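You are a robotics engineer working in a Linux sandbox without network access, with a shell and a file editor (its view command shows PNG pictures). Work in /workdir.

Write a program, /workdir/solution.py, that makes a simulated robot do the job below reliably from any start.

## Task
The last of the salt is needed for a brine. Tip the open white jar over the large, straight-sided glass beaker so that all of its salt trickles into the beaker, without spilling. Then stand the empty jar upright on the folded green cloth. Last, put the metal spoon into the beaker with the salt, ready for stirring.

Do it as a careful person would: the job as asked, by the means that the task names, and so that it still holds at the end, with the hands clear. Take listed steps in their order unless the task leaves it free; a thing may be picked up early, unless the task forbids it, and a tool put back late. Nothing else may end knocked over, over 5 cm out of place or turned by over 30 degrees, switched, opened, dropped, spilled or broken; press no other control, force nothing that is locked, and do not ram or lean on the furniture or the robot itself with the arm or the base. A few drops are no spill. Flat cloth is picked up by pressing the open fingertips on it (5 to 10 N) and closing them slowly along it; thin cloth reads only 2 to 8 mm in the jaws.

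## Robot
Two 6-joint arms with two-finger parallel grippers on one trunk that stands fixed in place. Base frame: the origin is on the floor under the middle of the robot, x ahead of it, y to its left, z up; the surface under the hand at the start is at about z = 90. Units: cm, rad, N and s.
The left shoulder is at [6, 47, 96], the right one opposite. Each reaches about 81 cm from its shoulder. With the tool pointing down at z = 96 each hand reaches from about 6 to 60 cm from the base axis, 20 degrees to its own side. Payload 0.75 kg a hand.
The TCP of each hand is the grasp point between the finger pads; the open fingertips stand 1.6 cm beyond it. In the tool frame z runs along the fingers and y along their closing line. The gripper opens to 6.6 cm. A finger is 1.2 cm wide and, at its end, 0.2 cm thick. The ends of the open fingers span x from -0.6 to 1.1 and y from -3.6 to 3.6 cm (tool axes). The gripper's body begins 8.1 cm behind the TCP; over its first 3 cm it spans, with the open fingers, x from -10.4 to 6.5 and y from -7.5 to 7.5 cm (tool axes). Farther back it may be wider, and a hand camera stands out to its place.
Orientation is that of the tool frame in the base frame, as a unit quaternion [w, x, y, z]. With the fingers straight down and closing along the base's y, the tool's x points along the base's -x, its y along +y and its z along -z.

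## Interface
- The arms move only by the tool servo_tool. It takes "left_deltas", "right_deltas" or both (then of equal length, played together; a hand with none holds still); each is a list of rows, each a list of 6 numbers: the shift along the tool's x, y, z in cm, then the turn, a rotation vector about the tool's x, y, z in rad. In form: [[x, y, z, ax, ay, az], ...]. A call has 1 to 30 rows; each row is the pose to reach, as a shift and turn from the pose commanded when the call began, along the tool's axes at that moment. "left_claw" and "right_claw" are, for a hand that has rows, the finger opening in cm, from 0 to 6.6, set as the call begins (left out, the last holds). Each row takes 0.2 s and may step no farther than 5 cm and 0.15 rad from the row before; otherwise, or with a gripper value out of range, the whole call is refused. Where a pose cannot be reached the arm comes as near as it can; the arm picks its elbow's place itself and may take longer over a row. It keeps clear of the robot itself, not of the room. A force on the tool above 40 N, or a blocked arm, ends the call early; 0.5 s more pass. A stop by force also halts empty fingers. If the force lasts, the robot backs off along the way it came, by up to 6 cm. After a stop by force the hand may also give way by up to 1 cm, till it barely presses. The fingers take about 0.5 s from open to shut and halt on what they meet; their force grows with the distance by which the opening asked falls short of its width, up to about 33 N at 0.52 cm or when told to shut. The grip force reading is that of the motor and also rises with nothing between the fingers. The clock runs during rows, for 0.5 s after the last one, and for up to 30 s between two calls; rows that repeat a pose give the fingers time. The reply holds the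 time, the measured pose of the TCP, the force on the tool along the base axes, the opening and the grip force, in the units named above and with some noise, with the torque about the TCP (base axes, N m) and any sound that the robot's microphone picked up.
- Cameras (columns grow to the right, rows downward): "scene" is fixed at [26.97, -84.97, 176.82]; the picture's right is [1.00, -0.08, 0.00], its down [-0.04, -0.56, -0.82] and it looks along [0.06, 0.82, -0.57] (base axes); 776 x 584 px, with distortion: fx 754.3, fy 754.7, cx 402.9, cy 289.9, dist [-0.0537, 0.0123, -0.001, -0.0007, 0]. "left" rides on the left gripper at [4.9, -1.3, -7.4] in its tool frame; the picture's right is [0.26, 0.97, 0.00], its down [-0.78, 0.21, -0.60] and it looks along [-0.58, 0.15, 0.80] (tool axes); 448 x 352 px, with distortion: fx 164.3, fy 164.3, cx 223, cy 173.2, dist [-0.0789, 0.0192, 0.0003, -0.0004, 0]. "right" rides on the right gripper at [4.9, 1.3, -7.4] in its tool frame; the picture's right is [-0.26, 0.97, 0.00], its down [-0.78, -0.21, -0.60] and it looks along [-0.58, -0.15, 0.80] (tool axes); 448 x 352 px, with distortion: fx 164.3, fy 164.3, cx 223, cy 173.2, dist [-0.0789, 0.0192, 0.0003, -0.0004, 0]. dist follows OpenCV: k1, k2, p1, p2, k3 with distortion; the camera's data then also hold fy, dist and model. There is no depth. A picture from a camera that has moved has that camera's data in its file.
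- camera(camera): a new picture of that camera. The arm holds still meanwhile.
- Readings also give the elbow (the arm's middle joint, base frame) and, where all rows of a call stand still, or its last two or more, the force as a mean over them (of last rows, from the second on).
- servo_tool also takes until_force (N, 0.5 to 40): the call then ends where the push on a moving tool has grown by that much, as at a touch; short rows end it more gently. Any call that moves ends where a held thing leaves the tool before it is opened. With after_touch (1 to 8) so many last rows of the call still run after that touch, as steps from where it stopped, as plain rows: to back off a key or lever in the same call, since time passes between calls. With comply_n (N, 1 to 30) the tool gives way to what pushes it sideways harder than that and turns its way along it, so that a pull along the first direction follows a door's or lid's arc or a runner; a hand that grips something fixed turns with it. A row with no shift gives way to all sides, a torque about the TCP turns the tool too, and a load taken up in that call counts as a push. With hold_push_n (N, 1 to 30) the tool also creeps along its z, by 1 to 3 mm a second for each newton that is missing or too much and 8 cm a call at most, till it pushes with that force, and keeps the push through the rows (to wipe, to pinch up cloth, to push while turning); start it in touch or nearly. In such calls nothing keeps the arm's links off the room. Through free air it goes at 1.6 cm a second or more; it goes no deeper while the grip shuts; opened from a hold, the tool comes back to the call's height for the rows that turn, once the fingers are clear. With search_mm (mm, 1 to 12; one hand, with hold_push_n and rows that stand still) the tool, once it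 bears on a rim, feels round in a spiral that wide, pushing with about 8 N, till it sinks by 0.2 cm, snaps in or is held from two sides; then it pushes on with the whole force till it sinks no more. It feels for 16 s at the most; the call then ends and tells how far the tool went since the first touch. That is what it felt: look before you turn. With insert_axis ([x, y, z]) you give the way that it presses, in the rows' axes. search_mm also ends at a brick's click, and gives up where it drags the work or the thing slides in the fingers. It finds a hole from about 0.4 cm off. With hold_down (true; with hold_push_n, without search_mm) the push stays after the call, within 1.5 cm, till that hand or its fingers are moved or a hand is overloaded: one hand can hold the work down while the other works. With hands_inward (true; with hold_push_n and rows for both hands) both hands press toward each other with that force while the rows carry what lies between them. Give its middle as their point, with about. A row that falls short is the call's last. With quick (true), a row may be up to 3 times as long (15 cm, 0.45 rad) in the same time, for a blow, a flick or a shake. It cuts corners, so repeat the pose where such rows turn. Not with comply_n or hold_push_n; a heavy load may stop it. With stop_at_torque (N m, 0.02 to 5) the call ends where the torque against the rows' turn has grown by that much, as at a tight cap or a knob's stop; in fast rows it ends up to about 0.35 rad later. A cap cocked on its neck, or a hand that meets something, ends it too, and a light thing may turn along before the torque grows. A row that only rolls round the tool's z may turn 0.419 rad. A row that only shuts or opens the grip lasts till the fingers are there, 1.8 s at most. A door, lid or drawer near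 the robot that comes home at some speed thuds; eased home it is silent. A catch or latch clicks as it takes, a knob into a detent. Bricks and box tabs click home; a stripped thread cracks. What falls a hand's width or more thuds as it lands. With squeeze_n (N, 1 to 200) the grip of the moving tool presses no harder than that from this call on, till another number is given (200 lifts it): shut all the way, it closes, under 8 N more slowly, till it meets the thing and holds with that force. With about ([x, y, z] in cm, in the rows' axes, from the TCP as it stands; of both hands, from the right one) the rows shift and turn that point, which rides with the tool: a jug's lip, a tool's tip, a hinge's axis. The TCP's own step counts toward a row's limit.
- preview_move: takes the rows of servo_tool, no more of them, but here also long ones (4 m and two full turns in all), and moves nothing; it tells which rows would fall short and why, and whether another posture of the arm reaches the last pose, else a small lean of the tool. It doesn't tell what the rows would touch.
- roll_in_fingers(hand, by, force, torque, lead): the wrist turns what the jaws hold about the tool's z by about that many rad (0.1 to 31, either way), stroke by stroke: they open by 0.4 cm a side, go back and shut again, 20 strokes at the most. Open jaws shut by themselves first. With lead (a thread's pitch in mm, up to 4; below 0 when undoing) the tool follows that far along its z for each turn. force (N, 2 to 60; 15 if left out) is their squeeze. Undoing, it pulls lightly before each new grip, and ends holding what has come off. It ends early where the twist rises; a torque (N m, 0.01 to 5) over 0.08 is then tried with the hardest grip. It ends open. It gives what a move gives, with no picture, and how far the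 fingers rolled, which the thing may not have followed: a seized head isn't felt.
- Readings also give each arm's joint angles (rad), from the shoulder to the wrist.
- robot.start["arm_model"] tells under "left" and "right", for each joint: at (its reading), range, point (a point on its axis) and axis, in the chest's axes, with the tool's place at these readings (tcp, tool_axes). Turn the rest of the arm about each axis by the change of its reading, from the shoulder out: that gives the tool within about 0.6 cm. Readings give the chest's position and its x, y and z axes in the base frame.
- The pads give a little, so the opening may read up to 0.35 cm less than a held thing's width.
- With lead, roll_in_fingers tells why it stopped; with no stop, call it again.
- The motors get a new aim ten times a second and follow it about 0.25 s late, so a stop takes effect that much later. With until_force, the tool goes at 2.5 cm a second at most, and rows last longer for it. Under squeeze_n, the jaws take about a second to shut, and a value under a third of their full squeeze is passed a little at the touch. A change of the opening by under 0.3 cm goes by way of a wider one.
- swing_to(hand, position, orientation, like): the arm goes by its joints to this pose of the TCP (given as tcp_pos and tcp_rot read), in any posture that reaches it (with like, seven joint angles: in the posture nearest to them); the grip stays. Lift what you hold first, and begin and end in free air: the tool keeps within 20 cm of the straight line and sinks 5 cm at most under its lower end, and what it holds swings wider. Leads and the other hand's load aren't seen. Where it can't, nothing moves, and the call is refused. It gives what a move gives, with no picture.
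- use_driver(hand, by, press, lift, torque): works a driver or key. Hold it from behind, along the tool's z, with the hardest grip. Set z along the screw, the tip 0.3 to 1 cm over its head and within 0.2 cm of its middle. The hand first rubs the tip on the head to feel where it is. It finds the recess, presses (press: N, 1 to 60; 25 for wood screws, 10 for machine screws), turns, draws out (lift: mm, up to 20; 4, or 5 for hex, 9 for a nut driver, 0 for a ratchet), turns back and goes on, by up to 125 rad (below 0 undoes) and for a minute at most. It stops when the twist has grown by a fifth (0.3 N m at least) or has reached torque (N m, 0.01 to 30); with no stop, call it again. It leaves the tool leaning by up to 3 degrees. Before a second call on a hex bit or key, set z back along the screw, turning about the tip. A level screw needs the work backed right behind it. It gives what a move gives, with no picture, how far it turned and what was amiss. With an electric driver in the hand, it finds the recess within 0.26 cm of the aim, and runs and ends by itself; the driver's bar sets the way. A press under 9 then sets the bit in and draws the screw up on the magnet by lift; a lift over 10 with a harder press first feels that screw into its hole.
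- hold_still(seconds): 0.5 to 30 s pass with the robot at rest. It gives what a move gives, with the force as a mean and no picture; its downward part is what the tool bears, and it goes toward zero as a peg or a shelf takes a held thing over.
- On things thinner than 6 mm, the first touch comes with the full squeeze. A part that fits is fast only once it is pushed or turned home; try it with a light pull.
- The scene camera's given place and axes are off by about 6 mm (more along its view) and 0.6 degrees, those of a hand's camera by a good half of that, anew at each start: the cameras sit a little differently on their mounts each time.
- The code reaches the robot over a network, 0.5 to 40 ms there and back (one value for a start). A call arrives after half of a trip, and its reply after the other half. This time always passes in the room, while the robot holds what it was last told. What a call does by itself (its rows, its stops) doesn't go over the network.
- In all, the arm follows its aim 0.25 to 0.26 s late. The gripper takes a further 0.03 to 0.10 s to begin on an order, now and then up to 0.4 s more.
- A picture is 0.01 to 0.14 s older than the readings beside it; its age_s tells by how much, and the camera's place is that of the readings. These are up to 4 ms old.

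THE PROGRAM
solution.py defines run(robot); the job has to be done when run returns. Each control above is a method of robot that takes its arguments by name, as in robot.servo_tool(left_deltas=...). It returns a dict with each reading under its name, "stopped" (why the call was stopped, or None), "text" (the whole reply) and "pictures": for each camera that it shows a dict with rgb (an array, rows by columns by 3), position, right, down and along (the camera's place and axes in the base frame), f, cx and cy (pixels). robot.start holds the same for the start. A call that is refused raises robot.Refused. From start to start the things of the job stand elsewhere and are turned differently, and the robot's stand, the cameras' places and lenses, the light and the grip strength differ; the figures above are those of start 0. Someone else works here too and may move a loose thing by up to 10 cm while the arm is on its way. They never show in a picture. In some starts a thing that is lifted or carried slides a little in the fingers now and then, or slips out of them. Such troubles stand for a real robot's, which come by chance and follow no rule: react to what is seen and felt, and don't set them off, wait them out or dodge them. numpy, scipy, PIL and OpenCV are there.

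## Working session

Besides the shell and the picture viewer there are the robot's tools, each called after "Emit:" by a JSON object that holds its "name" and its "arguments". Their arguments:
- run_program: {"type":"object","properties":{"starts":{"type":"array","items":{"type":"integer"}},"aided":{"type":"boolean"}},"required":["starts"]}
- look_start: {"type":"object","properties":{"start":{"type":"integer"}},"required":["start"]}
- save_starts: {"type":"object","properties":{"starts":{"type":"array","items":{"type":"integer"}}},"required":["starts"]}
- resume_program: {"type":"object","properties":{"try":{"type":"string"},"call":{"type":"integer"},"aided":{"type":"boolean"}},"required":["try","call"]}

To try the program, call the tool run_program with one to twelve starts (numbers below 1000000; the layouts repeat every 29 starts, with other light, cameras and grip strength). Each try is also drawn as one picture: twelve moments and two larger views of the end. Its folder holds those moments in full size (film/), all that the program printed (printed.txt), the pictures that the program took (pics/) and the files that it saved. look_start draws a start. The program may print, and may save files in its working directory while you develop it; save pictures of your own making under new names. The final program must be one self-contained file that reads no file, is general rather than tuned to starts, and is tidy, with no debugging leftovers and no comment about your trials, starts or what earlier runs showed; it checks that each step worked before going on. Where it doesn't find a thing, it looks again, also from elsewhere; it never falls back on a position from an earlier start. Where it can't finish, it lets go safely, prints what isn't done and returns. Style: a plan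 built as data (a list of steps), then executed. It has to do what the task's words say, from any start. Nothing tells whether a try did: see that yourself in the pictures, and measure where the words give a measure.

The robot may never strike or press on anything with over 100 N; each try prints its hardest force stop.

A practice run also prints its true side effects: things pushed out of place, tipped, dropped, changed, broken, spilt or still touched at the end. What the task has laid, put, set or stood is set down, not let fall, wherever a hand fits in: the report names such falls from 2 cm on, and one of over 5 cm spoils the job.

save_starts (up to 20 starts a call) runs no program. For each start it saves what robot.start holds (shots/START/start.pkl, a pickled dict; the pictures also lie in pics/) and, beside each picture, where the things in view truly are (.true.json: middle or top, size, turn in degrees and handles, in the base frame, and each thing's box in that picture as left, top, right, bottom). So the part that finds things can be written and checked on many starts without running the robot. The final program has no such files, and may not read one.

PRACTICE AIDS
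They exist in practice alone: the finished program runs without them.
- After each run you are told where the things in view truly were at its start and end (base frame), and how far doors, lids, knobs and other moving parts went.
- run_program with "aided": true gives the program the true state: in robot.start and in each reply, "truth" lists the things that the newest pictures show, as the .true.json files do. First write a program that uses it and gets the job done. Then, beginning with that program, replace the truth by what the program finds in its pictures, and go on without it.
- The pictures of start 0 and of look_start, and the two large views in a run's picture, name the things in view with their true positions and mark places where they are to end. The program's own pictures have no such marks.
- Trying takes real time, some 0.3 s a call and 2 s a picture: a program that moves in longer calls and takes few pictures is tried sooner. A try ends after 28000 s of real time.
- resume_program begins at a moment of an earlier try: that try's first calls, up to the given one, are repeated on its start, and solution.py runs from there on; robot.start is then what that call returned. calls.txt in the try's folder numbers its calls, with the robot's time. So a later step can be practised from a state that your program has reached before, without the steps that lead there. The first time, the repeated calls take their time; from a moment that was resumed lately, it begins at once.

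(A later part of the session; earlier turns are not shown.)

View /workdir/pics/v.png

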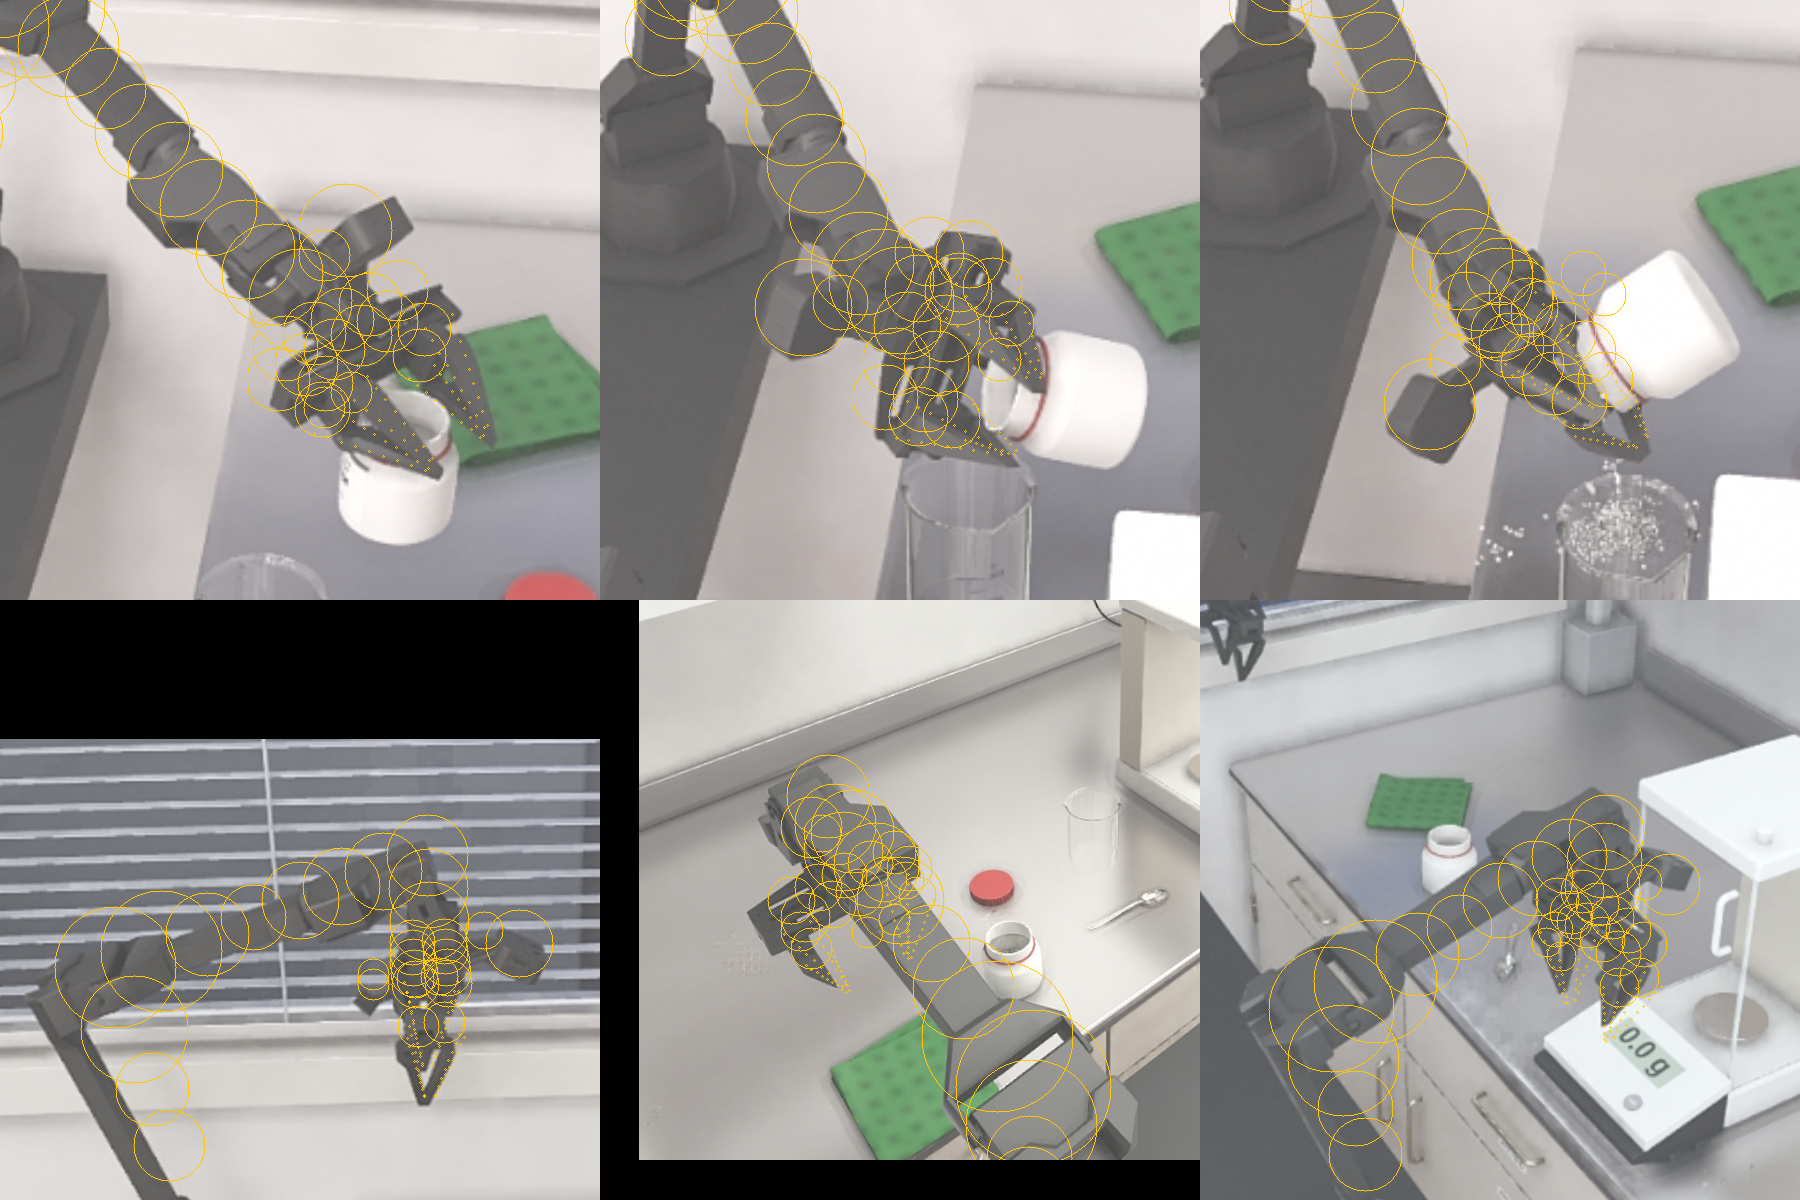

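```bash
cd /workdir; ls; ls dev src runs; cat src/1_geometry.py
```

```text
crop.py
dev
pics
runs
shots
solution.py
src
start0
tab.py
dev:
base.py
e1.py
e2.py
e3.py
e4.py
err.pkl
fingerfit.py
k.py
kin.py
t.py
vis0.py
viz.py

runs:
003_start0
004_start10
004_start2
004_start21
005_start2
005_start5
006_start19

src:
1_geometry.py
"""Pour the jar's salt into the glass beaker, stand the jar on the cloth, put the spoon in the beaker.

Things are found by fitting their outlines to the pictures. The same pictures calibrate the arms'
joints and the cameras, and every move is checked against a model of the arms and the bench.
Lengths are in cm and angles in rad, in the base frame unless said otherwise.
"""
import itertools
from functools import cached_property

import cv2
import numpy as np
from scipy.ndimage import map_coordinates
from scipy.optimize import least_squares
from scipy.spatial.transform import Rotation

UP = np.array([0.0, 0.0, 1.0])
DEG = np.pi / 180
BENCH = 90.0
WORK_AREA = ((22.0, 80.0), (-40.0, 60.0))

JAR_HEIGHT, JAR_RADIUS, NECK_RADIUS, MOUTH_RADIUS = 8.3, 4.0, 3.1, 2.8
BEAKER_HEIGHT, BEAKER_RADIUS, RIM_RADIUS = 11.1, 4.0, 4.2
LID_HEIGHT, LID_RADIUS = 1.5, 3.4
CLOTH_HEIGHT, CLOTH_HALF = 2.0, 8.0
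SPOON_HALF = 7.0

OPEN = 6.6
FINGERTIP = np.array([0.35, 0.0, 1.64])
SHOULDER = {"left": np.array([6.0, 47.0, 96.0]), "right": np.array([6.0, -47.0, 96.0])}
JOINT_SIGN = {"left": np.array([-1.0, 1, 1, -1, 1, -1]), "right": np.ones(6)}
UPPER_ARM, UPPER_LEAN, FOREARM, HAND = 30.585, 0.19595, 30.0, 19.97
TOOL_IN_WRIST = np.array([[0.0, 0, 1], [0, 1, 0], [-1, 0, 0]])


class Trouble(Exception):
    """A step did not work out; the message says what was seen or felt."""


# ---------------------------------------------------------------- geometry

def unit(v):
    v = np.asarray(v, float)
    return v / (length(v)[..., None] + 1e-12)


def length(v):
    return np.sqrt(dot(v, v))


def dot(a, b):
    return np.einsum("...i,...i->...", a, b)


def level(v):
    return np.asarray(v) * [1, 1, 0]


def heading(yaw):
    return np.stack([np.cos(yaw), np.sin(yaw), np.zeros(np.shape(yaw))], -1)


def bearing(v):
    return np.arctan2(v[..., 1], v[..., 0])


def at_height(xy, z):
    xy = np.asarray(xy, float)[..., :2]
    return np.concatenate([xy, np.full(xy.shape[:-1] + (1,), z)], -1)


def grid(*ranges):
    """Every combination of the given values, one in each row."""
    return np.stack(np.meshgrid(*ranges, indexing="ij"), -1).reshape(-1, len(ranges)).astype(float)


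def turn(axis, angle):
    """Rotation matrices about the x (0), y (1) or z (2) axis."""
    i, j = (axis + 1) % 3, (axis + 2) % 3
    m = np.zeros(np.shape(angle) + (3, 3))
    m[..., axis, axis] = 1
    m[..., i, i] = m[..., j, j] = np.cos(angle)
    m[..., j, i] = np.sin(angle)
    m[..., i, j] = -np.sin(angle)
    return m


def rotation(vector):
    return Rotation.from_rotvec(vector).as_matrix()


def rotation_vector(matrix):
    return Rotation.from_matrix(matrix).as_rotvec()


def transposed(m):
    return np.swapaxes(m, -1, -2)


def pointing(yaw, pitch, roll=0.0):
    """Tool axes for fingers that point along yaw, pitch below the level; unrolled, the camera is under."""
    return turn(2, yaw) @ turn(1, pitch) @ turn(0, roll) @ TOOL_IN_WRIST


# ---------------------------------------------------------------- the arm's shape

def links(side, q):
    """Elbow, wrist, TCP and tool axes at the six joint angles q."""
    waist = turn(2, q[..., 0])
    elbow = SHOULDER[side] + UPPER_ARM * (waist @ turn(1, q[..., 1] + UPPER_LEAN))[..., 2]
    forearm = waist @ turn(1, q[..., 1] + q[..., 2] - np.pi / 2)
    wrist = elbow + FOREARM * forearm[..., 0]
    axes = forearm @ turn(0, q[..., 3]) @ turn(1, q[..., 4]) @ turn(0, q[..., 5]) @ TOOL_IN_WRIST
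    return elbow, wrist, wrist + HAND * axes[..., 2], axes


def forward(side, q):
    return links(side, q)[2:]


def inverse(side, tcp, axes, bend):
    """Joint angles for a tool pose, the wrist bent down (+1) or up (-1); NaN where out of reach."""
    wrist = tcp - HAND * axes[..., 2] - SHOULDER[side]
    span = length(wrist)
    with np.errstate(invalid="ignore"):
        lift = np.arccos((UPPER_ARM ** 2 + span ** 2 - FOREARM ** 2) / (2 * UPPER_ARM * span))
        fold = np.arccos((span ** 2 - UPPER_ARM ** 2 - FOREARM ** 2) / (2 * UPPER_ARM * FOREARM))
    waist = bearing(wrist)
    shoulder = np.arccos(wrist[..., 2] / span) - lift - UPPER_LEAN
    elbow = fold + UPPER_LEAN
    m = transposed(turn(2, waist) @ turn(1, shoulder + elbow - np.pi / 2)) @ axes @ TOOL_IN_WRIST.T
    return np.stack([waist, shoulder, elbow,
                     np.arctan2(bend * m[..., 1, 0], -bend * m[..., 2, 0]),
                     bend * np.arccos(np.clip(m[..., 0, 0], -1, 1)),
                     np.arctan2(bend * m[..., 0, 1], bend * m[..., 0, 2])], -1)


def finger(points, width, sign):
    """Points of one finger in the tool frame, from their places relative to the jaw's half opening."""
    points = np.array(points, float)
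    points[..., 1] = sign * (points[..., 1] + width / 2)
    return points


BLADE_TIP = [(0.85, 0, 1.64), (-0.14, 0, 1.64), (0.85, 0.3, 1.64), (-0.14, 0.3, 1.64)]
BLADE_ROOT = [(2.1, 0.7, -5.6), (-2.8, 0.7, -5.6), (2.3, 3.3, -5.6), (-2.8, 3.3, -5.6)]
KNUCKLE = grid([-2.3, 3.1], [0.7, 3.9], [-4.4, -8.1])
GRIPPER_BALLS = np.vstack([
    grid([-1.5, 1.5], np.linspace(-5.2, 5.2, 5), [-10.1], [2.2]),
    grid([0], [0], [-14, -17, -20], [3.6]),
    [(-5, 0, -13, 1.8), (-8.2, 0, -11.8, 3.1), (5.2, 1.3, -8.6, 1.5), (5.2, -1.3, -8.6, 1.5)]])


def hand_balls(width):
    """Balls (x, y, z, radius) in the tool frame that stand for the gripper."""
    blade = np.linspace(BLADE_TIP, BLADE_ROOT, 9).reshape(-1, 3)
    one = np.vstack([np.c_[blade, np.zeros(len(blade))], [(1.3, 2.2, -6.3, 1.9), (-1, 2.2, -6.6, 1.9)]])
    return np.vstack([finger(one, width, 1), finger(one, width, -1), GRIPPER_BALLS])


def body_balls(side, q, tool_balls):
    """Middles and radii of the balls of a whole arm, for each row of joint angles."""
    elbow, wrist, tcp, axes = links(side, q)
    upper = [SHOULDER[side] + t * (elbow - SHOULDER[side]) for t in (0.4, 0.6, 0.8)]
    lower = [elbow + t * (wrist - elbow) for t in (0, 0.15, 0.3, 0.45, 0.6, 0.73, 0.86)]
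    tool = tcp[..., None, :] + tool_balls[:, :3] @ transposed(axes)
    radii = np.r_[3.5, 3.5, 5, 5.5, 5.5, 3.8, 3, 3.5, 3.5, 3.5, tool_balls[:, 3]]
    return np.concatenate([np.stack(upper + lower, -2), tool], -2), radii
```

```bash
cd /workdir; cat dev/vis0.py; echo ------; cat dev/k.py; echo ------; cat dev/e4.py
```

```text
import numpy as np, cv2
from scipy.ndimage import map_coordinates
from scipy.spatial.transform import Rotation as Rot
UP=np.array([0,0,1.])
def unit(v): v=np.asarray(v,float); return v/(np.linalg.norm(v,axis=-1,keepdims=True)+1e-12)
def rv(v): return Rot.from_rotvec(v).as_matrix()
class View:
    def __init__(s,p):
        s.rgb=p['rgb']; s.pos=np.array(p['position'],float)
        s.R=Rot.from_matrix(np.stack([p['right'],p['down'],p['along']],1)).as_matrix()
        s.K=np.array([[p['f'],0,p['cx']],[0,p['fy'],p['cy']],[0,0,1.]]); s.dist=np.array(p['dist'],float)
        f=cv2.GaussianBlur(s.rgb.astype(np.float32),(0,0),0.6)
        s.grey=np.log(f.mean(2)+10); s.red=np.log((f[...,0]+10)/(np.maximum(f[...,1],f[...,2])+10)); s.red-=np.median(s.red)
        s.ok=np.ones(s.grey.shape,np.float32)
    def proj(s,X):
        c=(np.asarray(X,float)-s.pos)@s.R
        z=np.maximum(c[...,2],1e-3); x=c[...,0]/z; y=c[...,1]/z; k1,k2,p1,p2,k3=s.dist; r2=np.minimum(x*x+y*y,9)
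        g=1+k1*r2+k2*r2*r2
        return np.stack([s.K[0,0]*(x*g+2*p1*x*y+p2*(r2+2*x*x))+s.K[0,2],s.K[1,1]*(y*g+p1*(r2+2*y*y)+2*p2*x*y)+s.K[1,2]],-1)
    def rays(s,uv):
        n=cv2.undistortPointsIter(np.asarray(uv,float).reshape(-1,1,2),s.K,s.dist,None,None,(3,30,1e-6))[:,0]
        return unit(np.c_[n,np.ones(len(n))])@s.R.T
def samp(im,uv,cval=None):
    return map_coordinates(im,[uv[...,1],uv[...,0]],order=1,mode='nearest' if cval is None else 'constant',cval=cval or 0)
STEP,RED,BRIGHT,DARK=0,1,2,3
def fit(views,model,x0,sig,reaches=(8,6,4,3,2,2),x=None):
    x0=np.array(x0,float); x=x0.copy() if x is None else np.array(x,float); sig=np.array(sig,float)
    for reach in reaches:
        Js=[];ds=[];ws=[]; n=0
        for v in views:
            X,T,kind,vis=model(x,v); uv=v.proj(X); t=unit(v.proj(X+.01*T)-uv); nrm=np.c_[-t[:,1],t[:,0]]
            off=np.arange(-reach-3,reach+3.01,.5); P=uv[:,None]+off[None,:,None]*nrm[:,None]
            vis=vis&(samp(v.ok,P[:,len(off)//2-4:len(off)//2+5],0).min(1)>.9)
            g=samp(v.grey,P); r=samp(v.red,P); c=slice(6,-6)
            sh=lambda a,k:a[:,6+k:a.shape[1]-6+k]
            resp=np.choose(kind[:,None],[np.abs(sh(g,2)-sh(g,-2))/.08,((sh(r,-2)+sh(r,0)+sh(r,2))/3-np.maximum(sh(r,6),sh(r,-6)))/.1,(sh(g,0)-(sh(g,4)+sh(g,-4))/2)/.08,-(sh(g,0)-(sh(g,4)+sh(g,-4))/2)/.08])
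            sc=np.sqrt(np.maximum(resp,0))*np.exp(-.5*(off[c]/(1.2*reach))**2)
            pk=np.zeros_like(sc,bool); pk[:,1:-1]=(resp[:,1:-1]>=resp[:,:-2])&(resp[:,1:-1]>resp[:,2:])
            k=np.clip((sc*pk).argmax(1),1,sc.shape[1]-2); i=np.arange(len(k))
            a,b,cc=resp[i,k-1],resp[i,k],resp[i,k+1]
            d=off[c][k]+.5*np.clip(.5*(a-cc)/np.minimum(a-2*b+cc,-1e-6),-.5,.5)
            w=np.clip(b-.15,0,1)*vis*pk[i,k]
            J=np.stack([((v.proj(model(x+e*1e-3,v)[0])-uv)*nrm).sum(1)/1e-3 for e in np.eye(len(x))],1)
            Js.append(J[vis]);ds.append(d[vis]);ws.append(w[vis])
        J=np.vstack(Js);d=np.concatenate(ds);w=np.concatenate(ws); dx=np.zeros(len(x))
        for sc in (reach,reach/2,reach/3,max(.6,reach/4)):
            W=w/(1+((d-J@dx)/sc)**2)**2
            H=J.T@(W[:,None]*J)+np.diag(1/sig**2)
            dx=np.linalg.solve(H,J.T@(W*d)+(x0-x)/sig**2)
        x=x+dx
    return x,(w*(np.abs(d-J@dx)<1)).sum()/max(len(w),1),len(w),np.sqrt(np.diag(np.linalg.inv(H)))
def frame(axis,toward):
    u=unit(toward-axis*(toward@axis)); return u,np.cross(axis,u)
def jar_curves(top,axis,eye,S):
    rn,rr,hr,rb,hs,hb,rw=S
    u,w=frame(axis,eye-top); D=(eye-top)@u; Hh=(eye-top)@axis; out=[]
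    def arc(r,h,a0,a1,n,kind,vis=True):
        a=np.linspace(a0,a1,n)[:,None]
        out.append((top-h*axis+r*(np.cos(a)*u+np.sin(a)*w),-np.sin(a)*u+np.cos(a)*w,np.full(n,kind),np.full(n,vis)))
    def sides(r,h0,h1,n):
        a=np.arccos(min(r/D,1))
        for sg in(-1,1): out.append((top-np.linspace(h0,h1,n)[:,None]*axis+r*(np.cos(a)*u+sg*np.sin(a)*w),np.tile(axis,(n,1)),np.full(n,STEP),np.full(n,D>1.3*r)))
    a=np.arccos(min(rn/D,1)); 
    arc(rr,hr,-a-.1,a+.1,30,RED)
    seen=Hh/np.hypot(D,Hh)>.2
    arc(rn-rw,0,-np.pi,np.pi*.95,40,BRIGHT,seen)
    arc(rn,0,-a,a,20,STEP,Hh<0.3)
    sides(rn,.25,hr-.4,5); sides(rb,hs+.2,hb-.6,12)
    b=np.arccos(min(rb/D,1)); arc(rb-.1,hb,-b*.9,b*.9,20,STEP,D>1.3*rb)
    arc(rb,hs,-b*.8,b*.8,12,STEP,D>1.3*rb)
    return [np.concatenate(z) for z in zip(*out)]
def show(v,cur,S=3,box=None):
    im=cv2.resize(v.rgb,None,fx=S,fy=S,interpolation=cv2.INTER_CUBIC); U=v.proj(cur[0][cur[3]])
    for u in U:
        if np.abs(u).max()<3000: cv2.circle(im,(int((u[0]+.5)*S),int((u[1]+.5)*S)),1,(0,255,0),-1)
    if box:
        l,t=np.maximum((U.min(0)-box)*S,0).astype(int); r,b=((U.max(0)+box)*S).astype(int); im=im[t:b,l:r]
    return im
from scipy.optimize import least_squares
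def finger_edges(w):
    out=[]
    for sg in(1,-1):
        m=lambda x,y,z:np.array([x,sg*(w/2+y),z])
        L=[(m(1.69,2.11,-2.67),m(.87,.4,1.33),10),(m(.85,0,1.64),m(-.14,0,1.64),5),(m(-.14,0,1.64),m(-2.63,.69,-5.17),14)]
        for a,b,n in L:
            t=np.linspace(.2,.8,n) if n==5 else np.linspace(.05,.95,n)
            out.append((a+t[:,None]*(b-a),np.tile(sg*unit(b-a),(n,1))))
    return [np.concatenate(z) for z in zip(*out)]
def mount(pic,p,R,w):
    v=View(pic); p0=R.T@(v.pos-p); R0=R.T@v.R; X,T=finger_edges(w); g=np.exp(v.grey); c=np.zeros(6)
    def setv(c): v.pos=p0+c[:3]; v.R=rv(c[3:])@R0
    for reach in (25,14,8,4,2):
        setv(c); uv=v.proj(X); t=unit(v.proj(X+.01*T)-uv); n=np.c_[-t[:,1],t[:,0]]
        off=np.arange(-reach,reach+.01,.25); P=uv[:,None]+off[None,:,None]*n[:,None]
        r=(samp(g,P+n[:,None])-samp(g,P-n[:,None]))*(samp(g,P-3*n[:,None])<85); m=uv+off[r.argmax(1)][:,None]*n; ok=r.max(1)>12
        def res(c):
            setv(c); return np.r_[((v.proj(X)-m)*n).sum(1)*ok/.5,c[:3]/.3,c[3:]/.005]
        c=least_squares(res,c,loss='cauchy',f_scale=reach).x
    setv(c); return p0,R0,v.pos,v.R
def dark_mask(v):
    m=(cv2.GaussianBlur(v.rgb.max(2),(0,0),1)<85).astype(np.uint8); m[:100]=0
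    return cv2.dilate(cv2.morphologyEx(m,cv2.MORPH_OPEN,np.ones((5,5))),np.ones((9,9)))>0
def manhattan(v,dbg=False):
    K=v.K.copy(); K[0,0]*=1.3;K[1,1]*=1.3; K[0,2]=330; K[1,2]=260
    mx,my=cv2.initUndistortRectifyMap(v.K,v.dist,None,K,(660,520),cv2.CV_32FC1)
    g=cv2.remap(v.rgb.mean(2).astype(np.float32),mx,my,cv2.INTER_CUBIC,borderMode=cv2.BORDER_REPLICATE)
    g=np.clip(128+2.*(g-cv2.GaussianBlur(g,(0,0),12)),0,255).astype(np.uint8)
    ok=cv2.erode(cv2.remap(v.ok,mx,my,cv2.INTER_NEAREST),np.ones((5,5)))
    L=cv2.createLineSegmentDetector().detect(g)[0][:,0].reshape(-1,2,2).astype(float)
    ln=np.linalg.norm(L[:,0]-L[:,1],axis=1); keep=(ln>14)&(samp(ok,L.mean(1),0)>.9); L=L[keep]; ln=ln[keep]
    r=unit(np.dstack([(L-K[:2,2])/K[0,0],np.ones(L.shape[:2])]))@v.R.T
    n=unit(np.cross(r[:,0],r[:,1])); mid=unit(r.sum(1)); sd=np.hypot(.004,.35/ln)
    def ang(w):
        Q=rv(w); return (n@Q.T)/np.maximum(np.sqrt(1-np.minimum((mid@Q.T)**2,1)),.1)
    w=np.zeros(3)
    for tol in(.1,.07,.05,.03,.02,.01,.005,0,0):
        a=ang(w); k=np.abs(a).argmin(1); i=np.arange(len(k)); e=a[i,k]
        J=np.stack([(ang(w+d*1e-5)[i,k]-e)/1e-5 for d in np.eye(3)],1); s2=sd**2+tol**2
        W=1/sd**2/(1+e*e/(3*s2))**2; H=J.T@(W[:,None]*J)+np.eye(3)/.06**2; w=w-np.linalg.solve(H,J.T@(W*e)+w/.06**2)
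    if dbg:
        im=np.dstack([g]*3)
        for l,kk,ee,s in zip(L,k,e,sd): cv2.line(im,tuple(l[0].astype(int)),tuple(l[1].astype(int)),[(255,0,0),(0,255,0),(0,0,255)][kk] if abs(ee)<2*s else (255,255,0),1)
        return w,H,im
    return w,H
JS=[3.1,3.21,1.54,4.,3.11,8.1,.16]
def find_jar(v,top):
    X,T,kind,vis=jar_curves(top,UP,v.pos,JS); X=X[:30]
    th=cv2.morphologyEx(v.red,cv2.MORPH_TOPHAT,cv2.getStructuringElement(cv2.MORPH_ELLIPSE,(11,11))); th=cv2.GaussianBlur(np.clip(th/.3,0,1),(0,0),1.2)
    g=np.arange(-3.5,3.6,.3); G=np.stack(np.meshgrid(g,g,g),-1).reshape(-1,3)
    sc=samp(th,v.proj(X[None,::2]+G[:,None]),0).mean(1); t=top+G[sc.argmax()]
    model=lambda x,v:jar_curves(x[:3],unit([x[3],x[4],1]),v.pos,JS)
    return t,model
------
import numpy as np, cv2, pickle, time
from scipy.spatial.transform import Rotation
UP = np.array([0.0, 0.0, 1.0])
SHOULDER = {"left": np.array([6.0, 47.0, 96.0]), "right": np.array([6.0, -47.0, 96.0])}
JOINT_SIGN = {"left": np.array([-1, 1, 1, -1, 1, -1.0]), "right": np.ones(6)}
UPPER_ARM, UPPER_LEAN, FOREARM, HAND = 30.585, 0.19595, 30.0, 19.97
TOOL_IN_WRIST = np.array([[0, 0, 1.0], [0, 1, 0], [-1, 0, 0]])
def unit(v):
    v = np.asarray(v, float)
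    return v / (np.linalg.norm(v, axis=-1, keepdims=True) + 1e-12)
def turn(axis, angle):
    angle = np.asarray(angle, float)
    i, j = (axis + 1) % 3, (axis + 2) % 3
    m = np.zeros(angle.shape + (3, 3))
    m[..., axis, axis] = 1
    m[..., i, i] = m[..., j, j] = np.cos(angle)
    m[..., j, i] = np.sin(angle)
    m[..., i, j] = -np.sin(angle)
    return m
def links(side, q):
    q = np.asarray(q, float)
    waist = turn(2, q[..., 0])
    elbow = SHOULDER[side] + UPPER_ARM * (waist @ turn(1, q[..., 1] + UPPER_LEAN))[..., 2]
    forearm = waist @ turn(1, q[..., 1] + q[..., 2] - np.pi / 2)
    wrist = elbow + FOREARM * forearm[..., 0]
    axes = forearm @ turn(0, q[..., 3]) @ turn(1, q[..., 4]) @ turn(0, q[..., 5]) @ TOOL_IN_WRIST
    return elbow, wrist, wrist + HAND * axes[..., 2], axes
def forward(side, q): return links(side, q)[2:]
def inverse(side, p, axes, bend):
    w = p - HAND * axes[..., 2] - SHOULDER[side]
    flat = np.hypot(w[..., 0], w[..., 1]); d = np.hypot(flat, w[..., 2])
    with np.errstate(invalid="ignore"):
        a = np.arccos((UPPER_ARM**2 + d * d - FOREARM**2) / (2 * UPPER_ARM * d))
        b = np.arccos((d * d - UPPER_ARM**2 - FOREARM**2) / (2 * UPPER_ARM * FOREARM))
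    q0 = np.arctan2(w[..., 1], w[..., 0]); q1 = np.arctan2(flat, w[..., 2]) - a - UPPER_LEAN; q2 = b + UPPER_LEAN
    m = np.swapaxes(turn(2, q0) @ turn(1, q1 + q2 - np.pi / 2), -1, -2) @ axes @ TOOL_IN_WRIST.T
    q4 = bend * np.arccos(np.clip(m[..., 0, 0], -1, 1))
    q3 = np.arctan2(bend * m[..., 1, 0], -bend * m[..., 2, 0]); q5 = np.arctan2(bend * m[..., 0, 1], bend * m[..., 0, 2])
    return np.stack([q0, q1, q2, q3, q4, q5], -1)
def pointing(yaw, pitch, roll=0.0): return turn(2, yaw) @ turn(1, pitch) @ turn(0, roll) @ TOOL_IN_WRIST
def q2R(q): return Rotation.from_quat(q, scalar_first=True).as_matrix()
def rq(r,side): return np.delete(r[side+'_joint angles'],2)*JOINT_SIGN[side]
def truth(r,n): return [t for t in r['truth'] if t['name']==n][0]
------
SAG=np.array([0,17,9,0,4,0])/1e3; FR=np.array([3,17,9,3,6,3])/1e3
def run(robot):
    log=[robot.start]; side='left'; S={'c':rq(robot.start,side),'r':robot.start,'d':np.zeros(6)}; D=np.radians
    f=open('out.txt','w'); np.set_printoptions(suppress=True,precision=2,linewidth=200)
    def pr(*a): print(*a,file=f,flush=True)
    now=lambda:rq(S['r'],side)+S['d']
    def swing(q):
        q=q-S['d']-SAG; p,R=forward(side,q); S['c']=q
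        S['r']=robot.swing_to(hand=side,position=p.tolist(),orientation=Rotation.from_matrix(R).as_quat(scalar_first=True).tolist(),like=np.insert(q*JOINT_SIGN[side],2,0).tolist())
    def send(C,**kw):
        for i in range(0,len(C),30):
            p0,R0=forward(side,S['c']); P,R=forward(side,C[i:i+30]); S['c']=C[i:i+30][-1]
            r=S['r']=robot.servo_tool(left_deltas=np.c_[(P-p0)@R0,Rotation.from_matrix(R0.T@R).as_rotvec()].tolist(),**kw)
            ex=[l for l in r['text'].split('\n') if not l.startswith(('left_','right_','time','chest','left joints allow'))]
            if ex: pr(ex)
    def follow(Q,**kw):
        d=np.diff(np.vstack([now(),Q]),axis=0); C=Q-S['d']-SAG+FR*np.clip(d/.001,-1,1)
        send(np.vstack([C,C[-1],Q[-1]-S['d']-SAG]),**kw); pr('  t',S['r']['time_s'],'qerr',((now()-Q[-1])*1e3).round(),'perr',forward(side,now())[0]-forward(side,Q[-1])[0],S['r']['left_ft_force'],S['r']['left_width'],S['r']['left_finger_force'])
    def line(p,R,step=1.5,tn=.08):
        p0,R0=forward(side,now()); w=Rotation.from_matrix(R0.T@R).as_rotvec(); n=int(max(1,np.ceil(np.linalg.norm(p-p0)/step),np.ceil(np.linalg.norm(w)/tn))); t=np.arange(1,n+1)[:,None]/n
        follow(inverse(side,p0+(p-p0)*t,R0@rv(w*t),np.sign(now()[4])))
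    st=robot.start; p0,R0,p1,R1=mount(st['pictures']['left'],np.array(st['left_tcp_pos']),q2R(st['left_tcp_rot']),6.57); ok=(~dark_mask(View(st['pictures']['left']))).astype(np.float32)
    obs=[]
    def snap(cam='left',tag=''):
        r=robot.camera(camera=cam); r['q']=rq(S['r'],side); r['d']=S['d']; r['tag']=tag; r['w']=S['r']['left_width']; log.append(r); return r
    def look(cal=True):
        r=snap(); v=View(r['pictures']['left']); v.ok=ok; pt,Rt=forward(side,now()); v.pos=pt+Rt@p1; v.R=Rt@R1
        top=np.array(truth(r,'salt jar')['centre']); top[2]=98.3
        if cal:
            w,H=manhattan(v); Rt=rv(w)@Rt; v.pos=pt+Rt@p1; v.R=Rt@R1
        t,model=find_jar(v,top); x,q,n,sd=fit([v],model,np.r_[t,0,0],[2,2,2,.02,.02],(5,4,3,2,2))
        m=Rt.T@(x[:3]-pt); pr('jar',x[:3],np.degrees(x[3:]),q,n,'true',top,'in tool',m)
        if cal:
            obs.append((r['q'],Rt,m,top))
            def res(d):
                o=[d/.08]
                for q,Rm,m,top in obs:
                    p,R=forward(side,q+d); o+=[(p+R@m-top)/.1,Rotation.from_matrix(R@Rm.T).as_rotvec()/.01]
                return np.concatenate(o)
            S['d']=least_squares(res,S['d'],loss='soft_l1').x; pr('d',np.degrees(S['d']))
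        p,R=forward(side,now()); return p+R@m
    try:
        J=np.array(truth(st,'salt jar')['centre']); J[2]=98.3; B=np.array(truth(st,'large beaker')['centre']); B[2]=101.1
        d=J-SHOULDER[side]; yaw=np.arctan2(d[1],d[0])
        for dy in(.4,-.3):
            R=pointing(yaw+dy,D(60)); swing(inverse(side,J-8*R[:,2]+8*UP,R,1)); look()
        R=pointing(yaw,D(12)); h=np.array([np.cos(yaw),np.sin(yaw),0]); off=-.65*UP-.3*R[:,0]-.6*h
        swing(inverse(side,J-8*h+4*UP,R,-1)); T=look()
        for back in(5,3.5,3.5,2,0):
            line(T+off-back*h,R,1); T=look(back>4)
        send(np.tile(S['c'],(3,1)),left_claw=0); pr('grip',S['r']['left_width'],S['r']['left_finger_force']); T=look(False)
        p,R=forward(side,now()); mt=R.T@(T-p); ax=R.T@UP
        line(p+9*UP,R); look(False); snap('scene')
        d=B-SHOULDER[side]; yaw=np.arctan2(d[1],d[0])
        for k,roll in enumerate((45,70,90,105,115,125,135,145,155,165)):
            R=pointing(yaw,D(-6),D(roll)); a=R@ax; low=unit(a*a[2]-UP); sidev=unit(a*[1,1,0])
            lip=B-1.3*sidev+UP*np.interp(roll,[45,90,165],[6,4.2,3])
            line(lip-2.8*low-R@mt,R,2,.08 if roll<100 else .04)
            r=snap(tag=str(roll)); snap('scene'); pr(roll,'tilt',np.degrees(np.arccos(a[2])),truth(r,'salt jar'),truth(r,'large beaker'))
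        p,R=forward(side,now()); line(p+6*UP,R); line(p+9*UP,pointing(yaw,0,0)); snap('scene'); snap()
    finally:
        pickle.dump(log,open('log.pkl','wb'))
```

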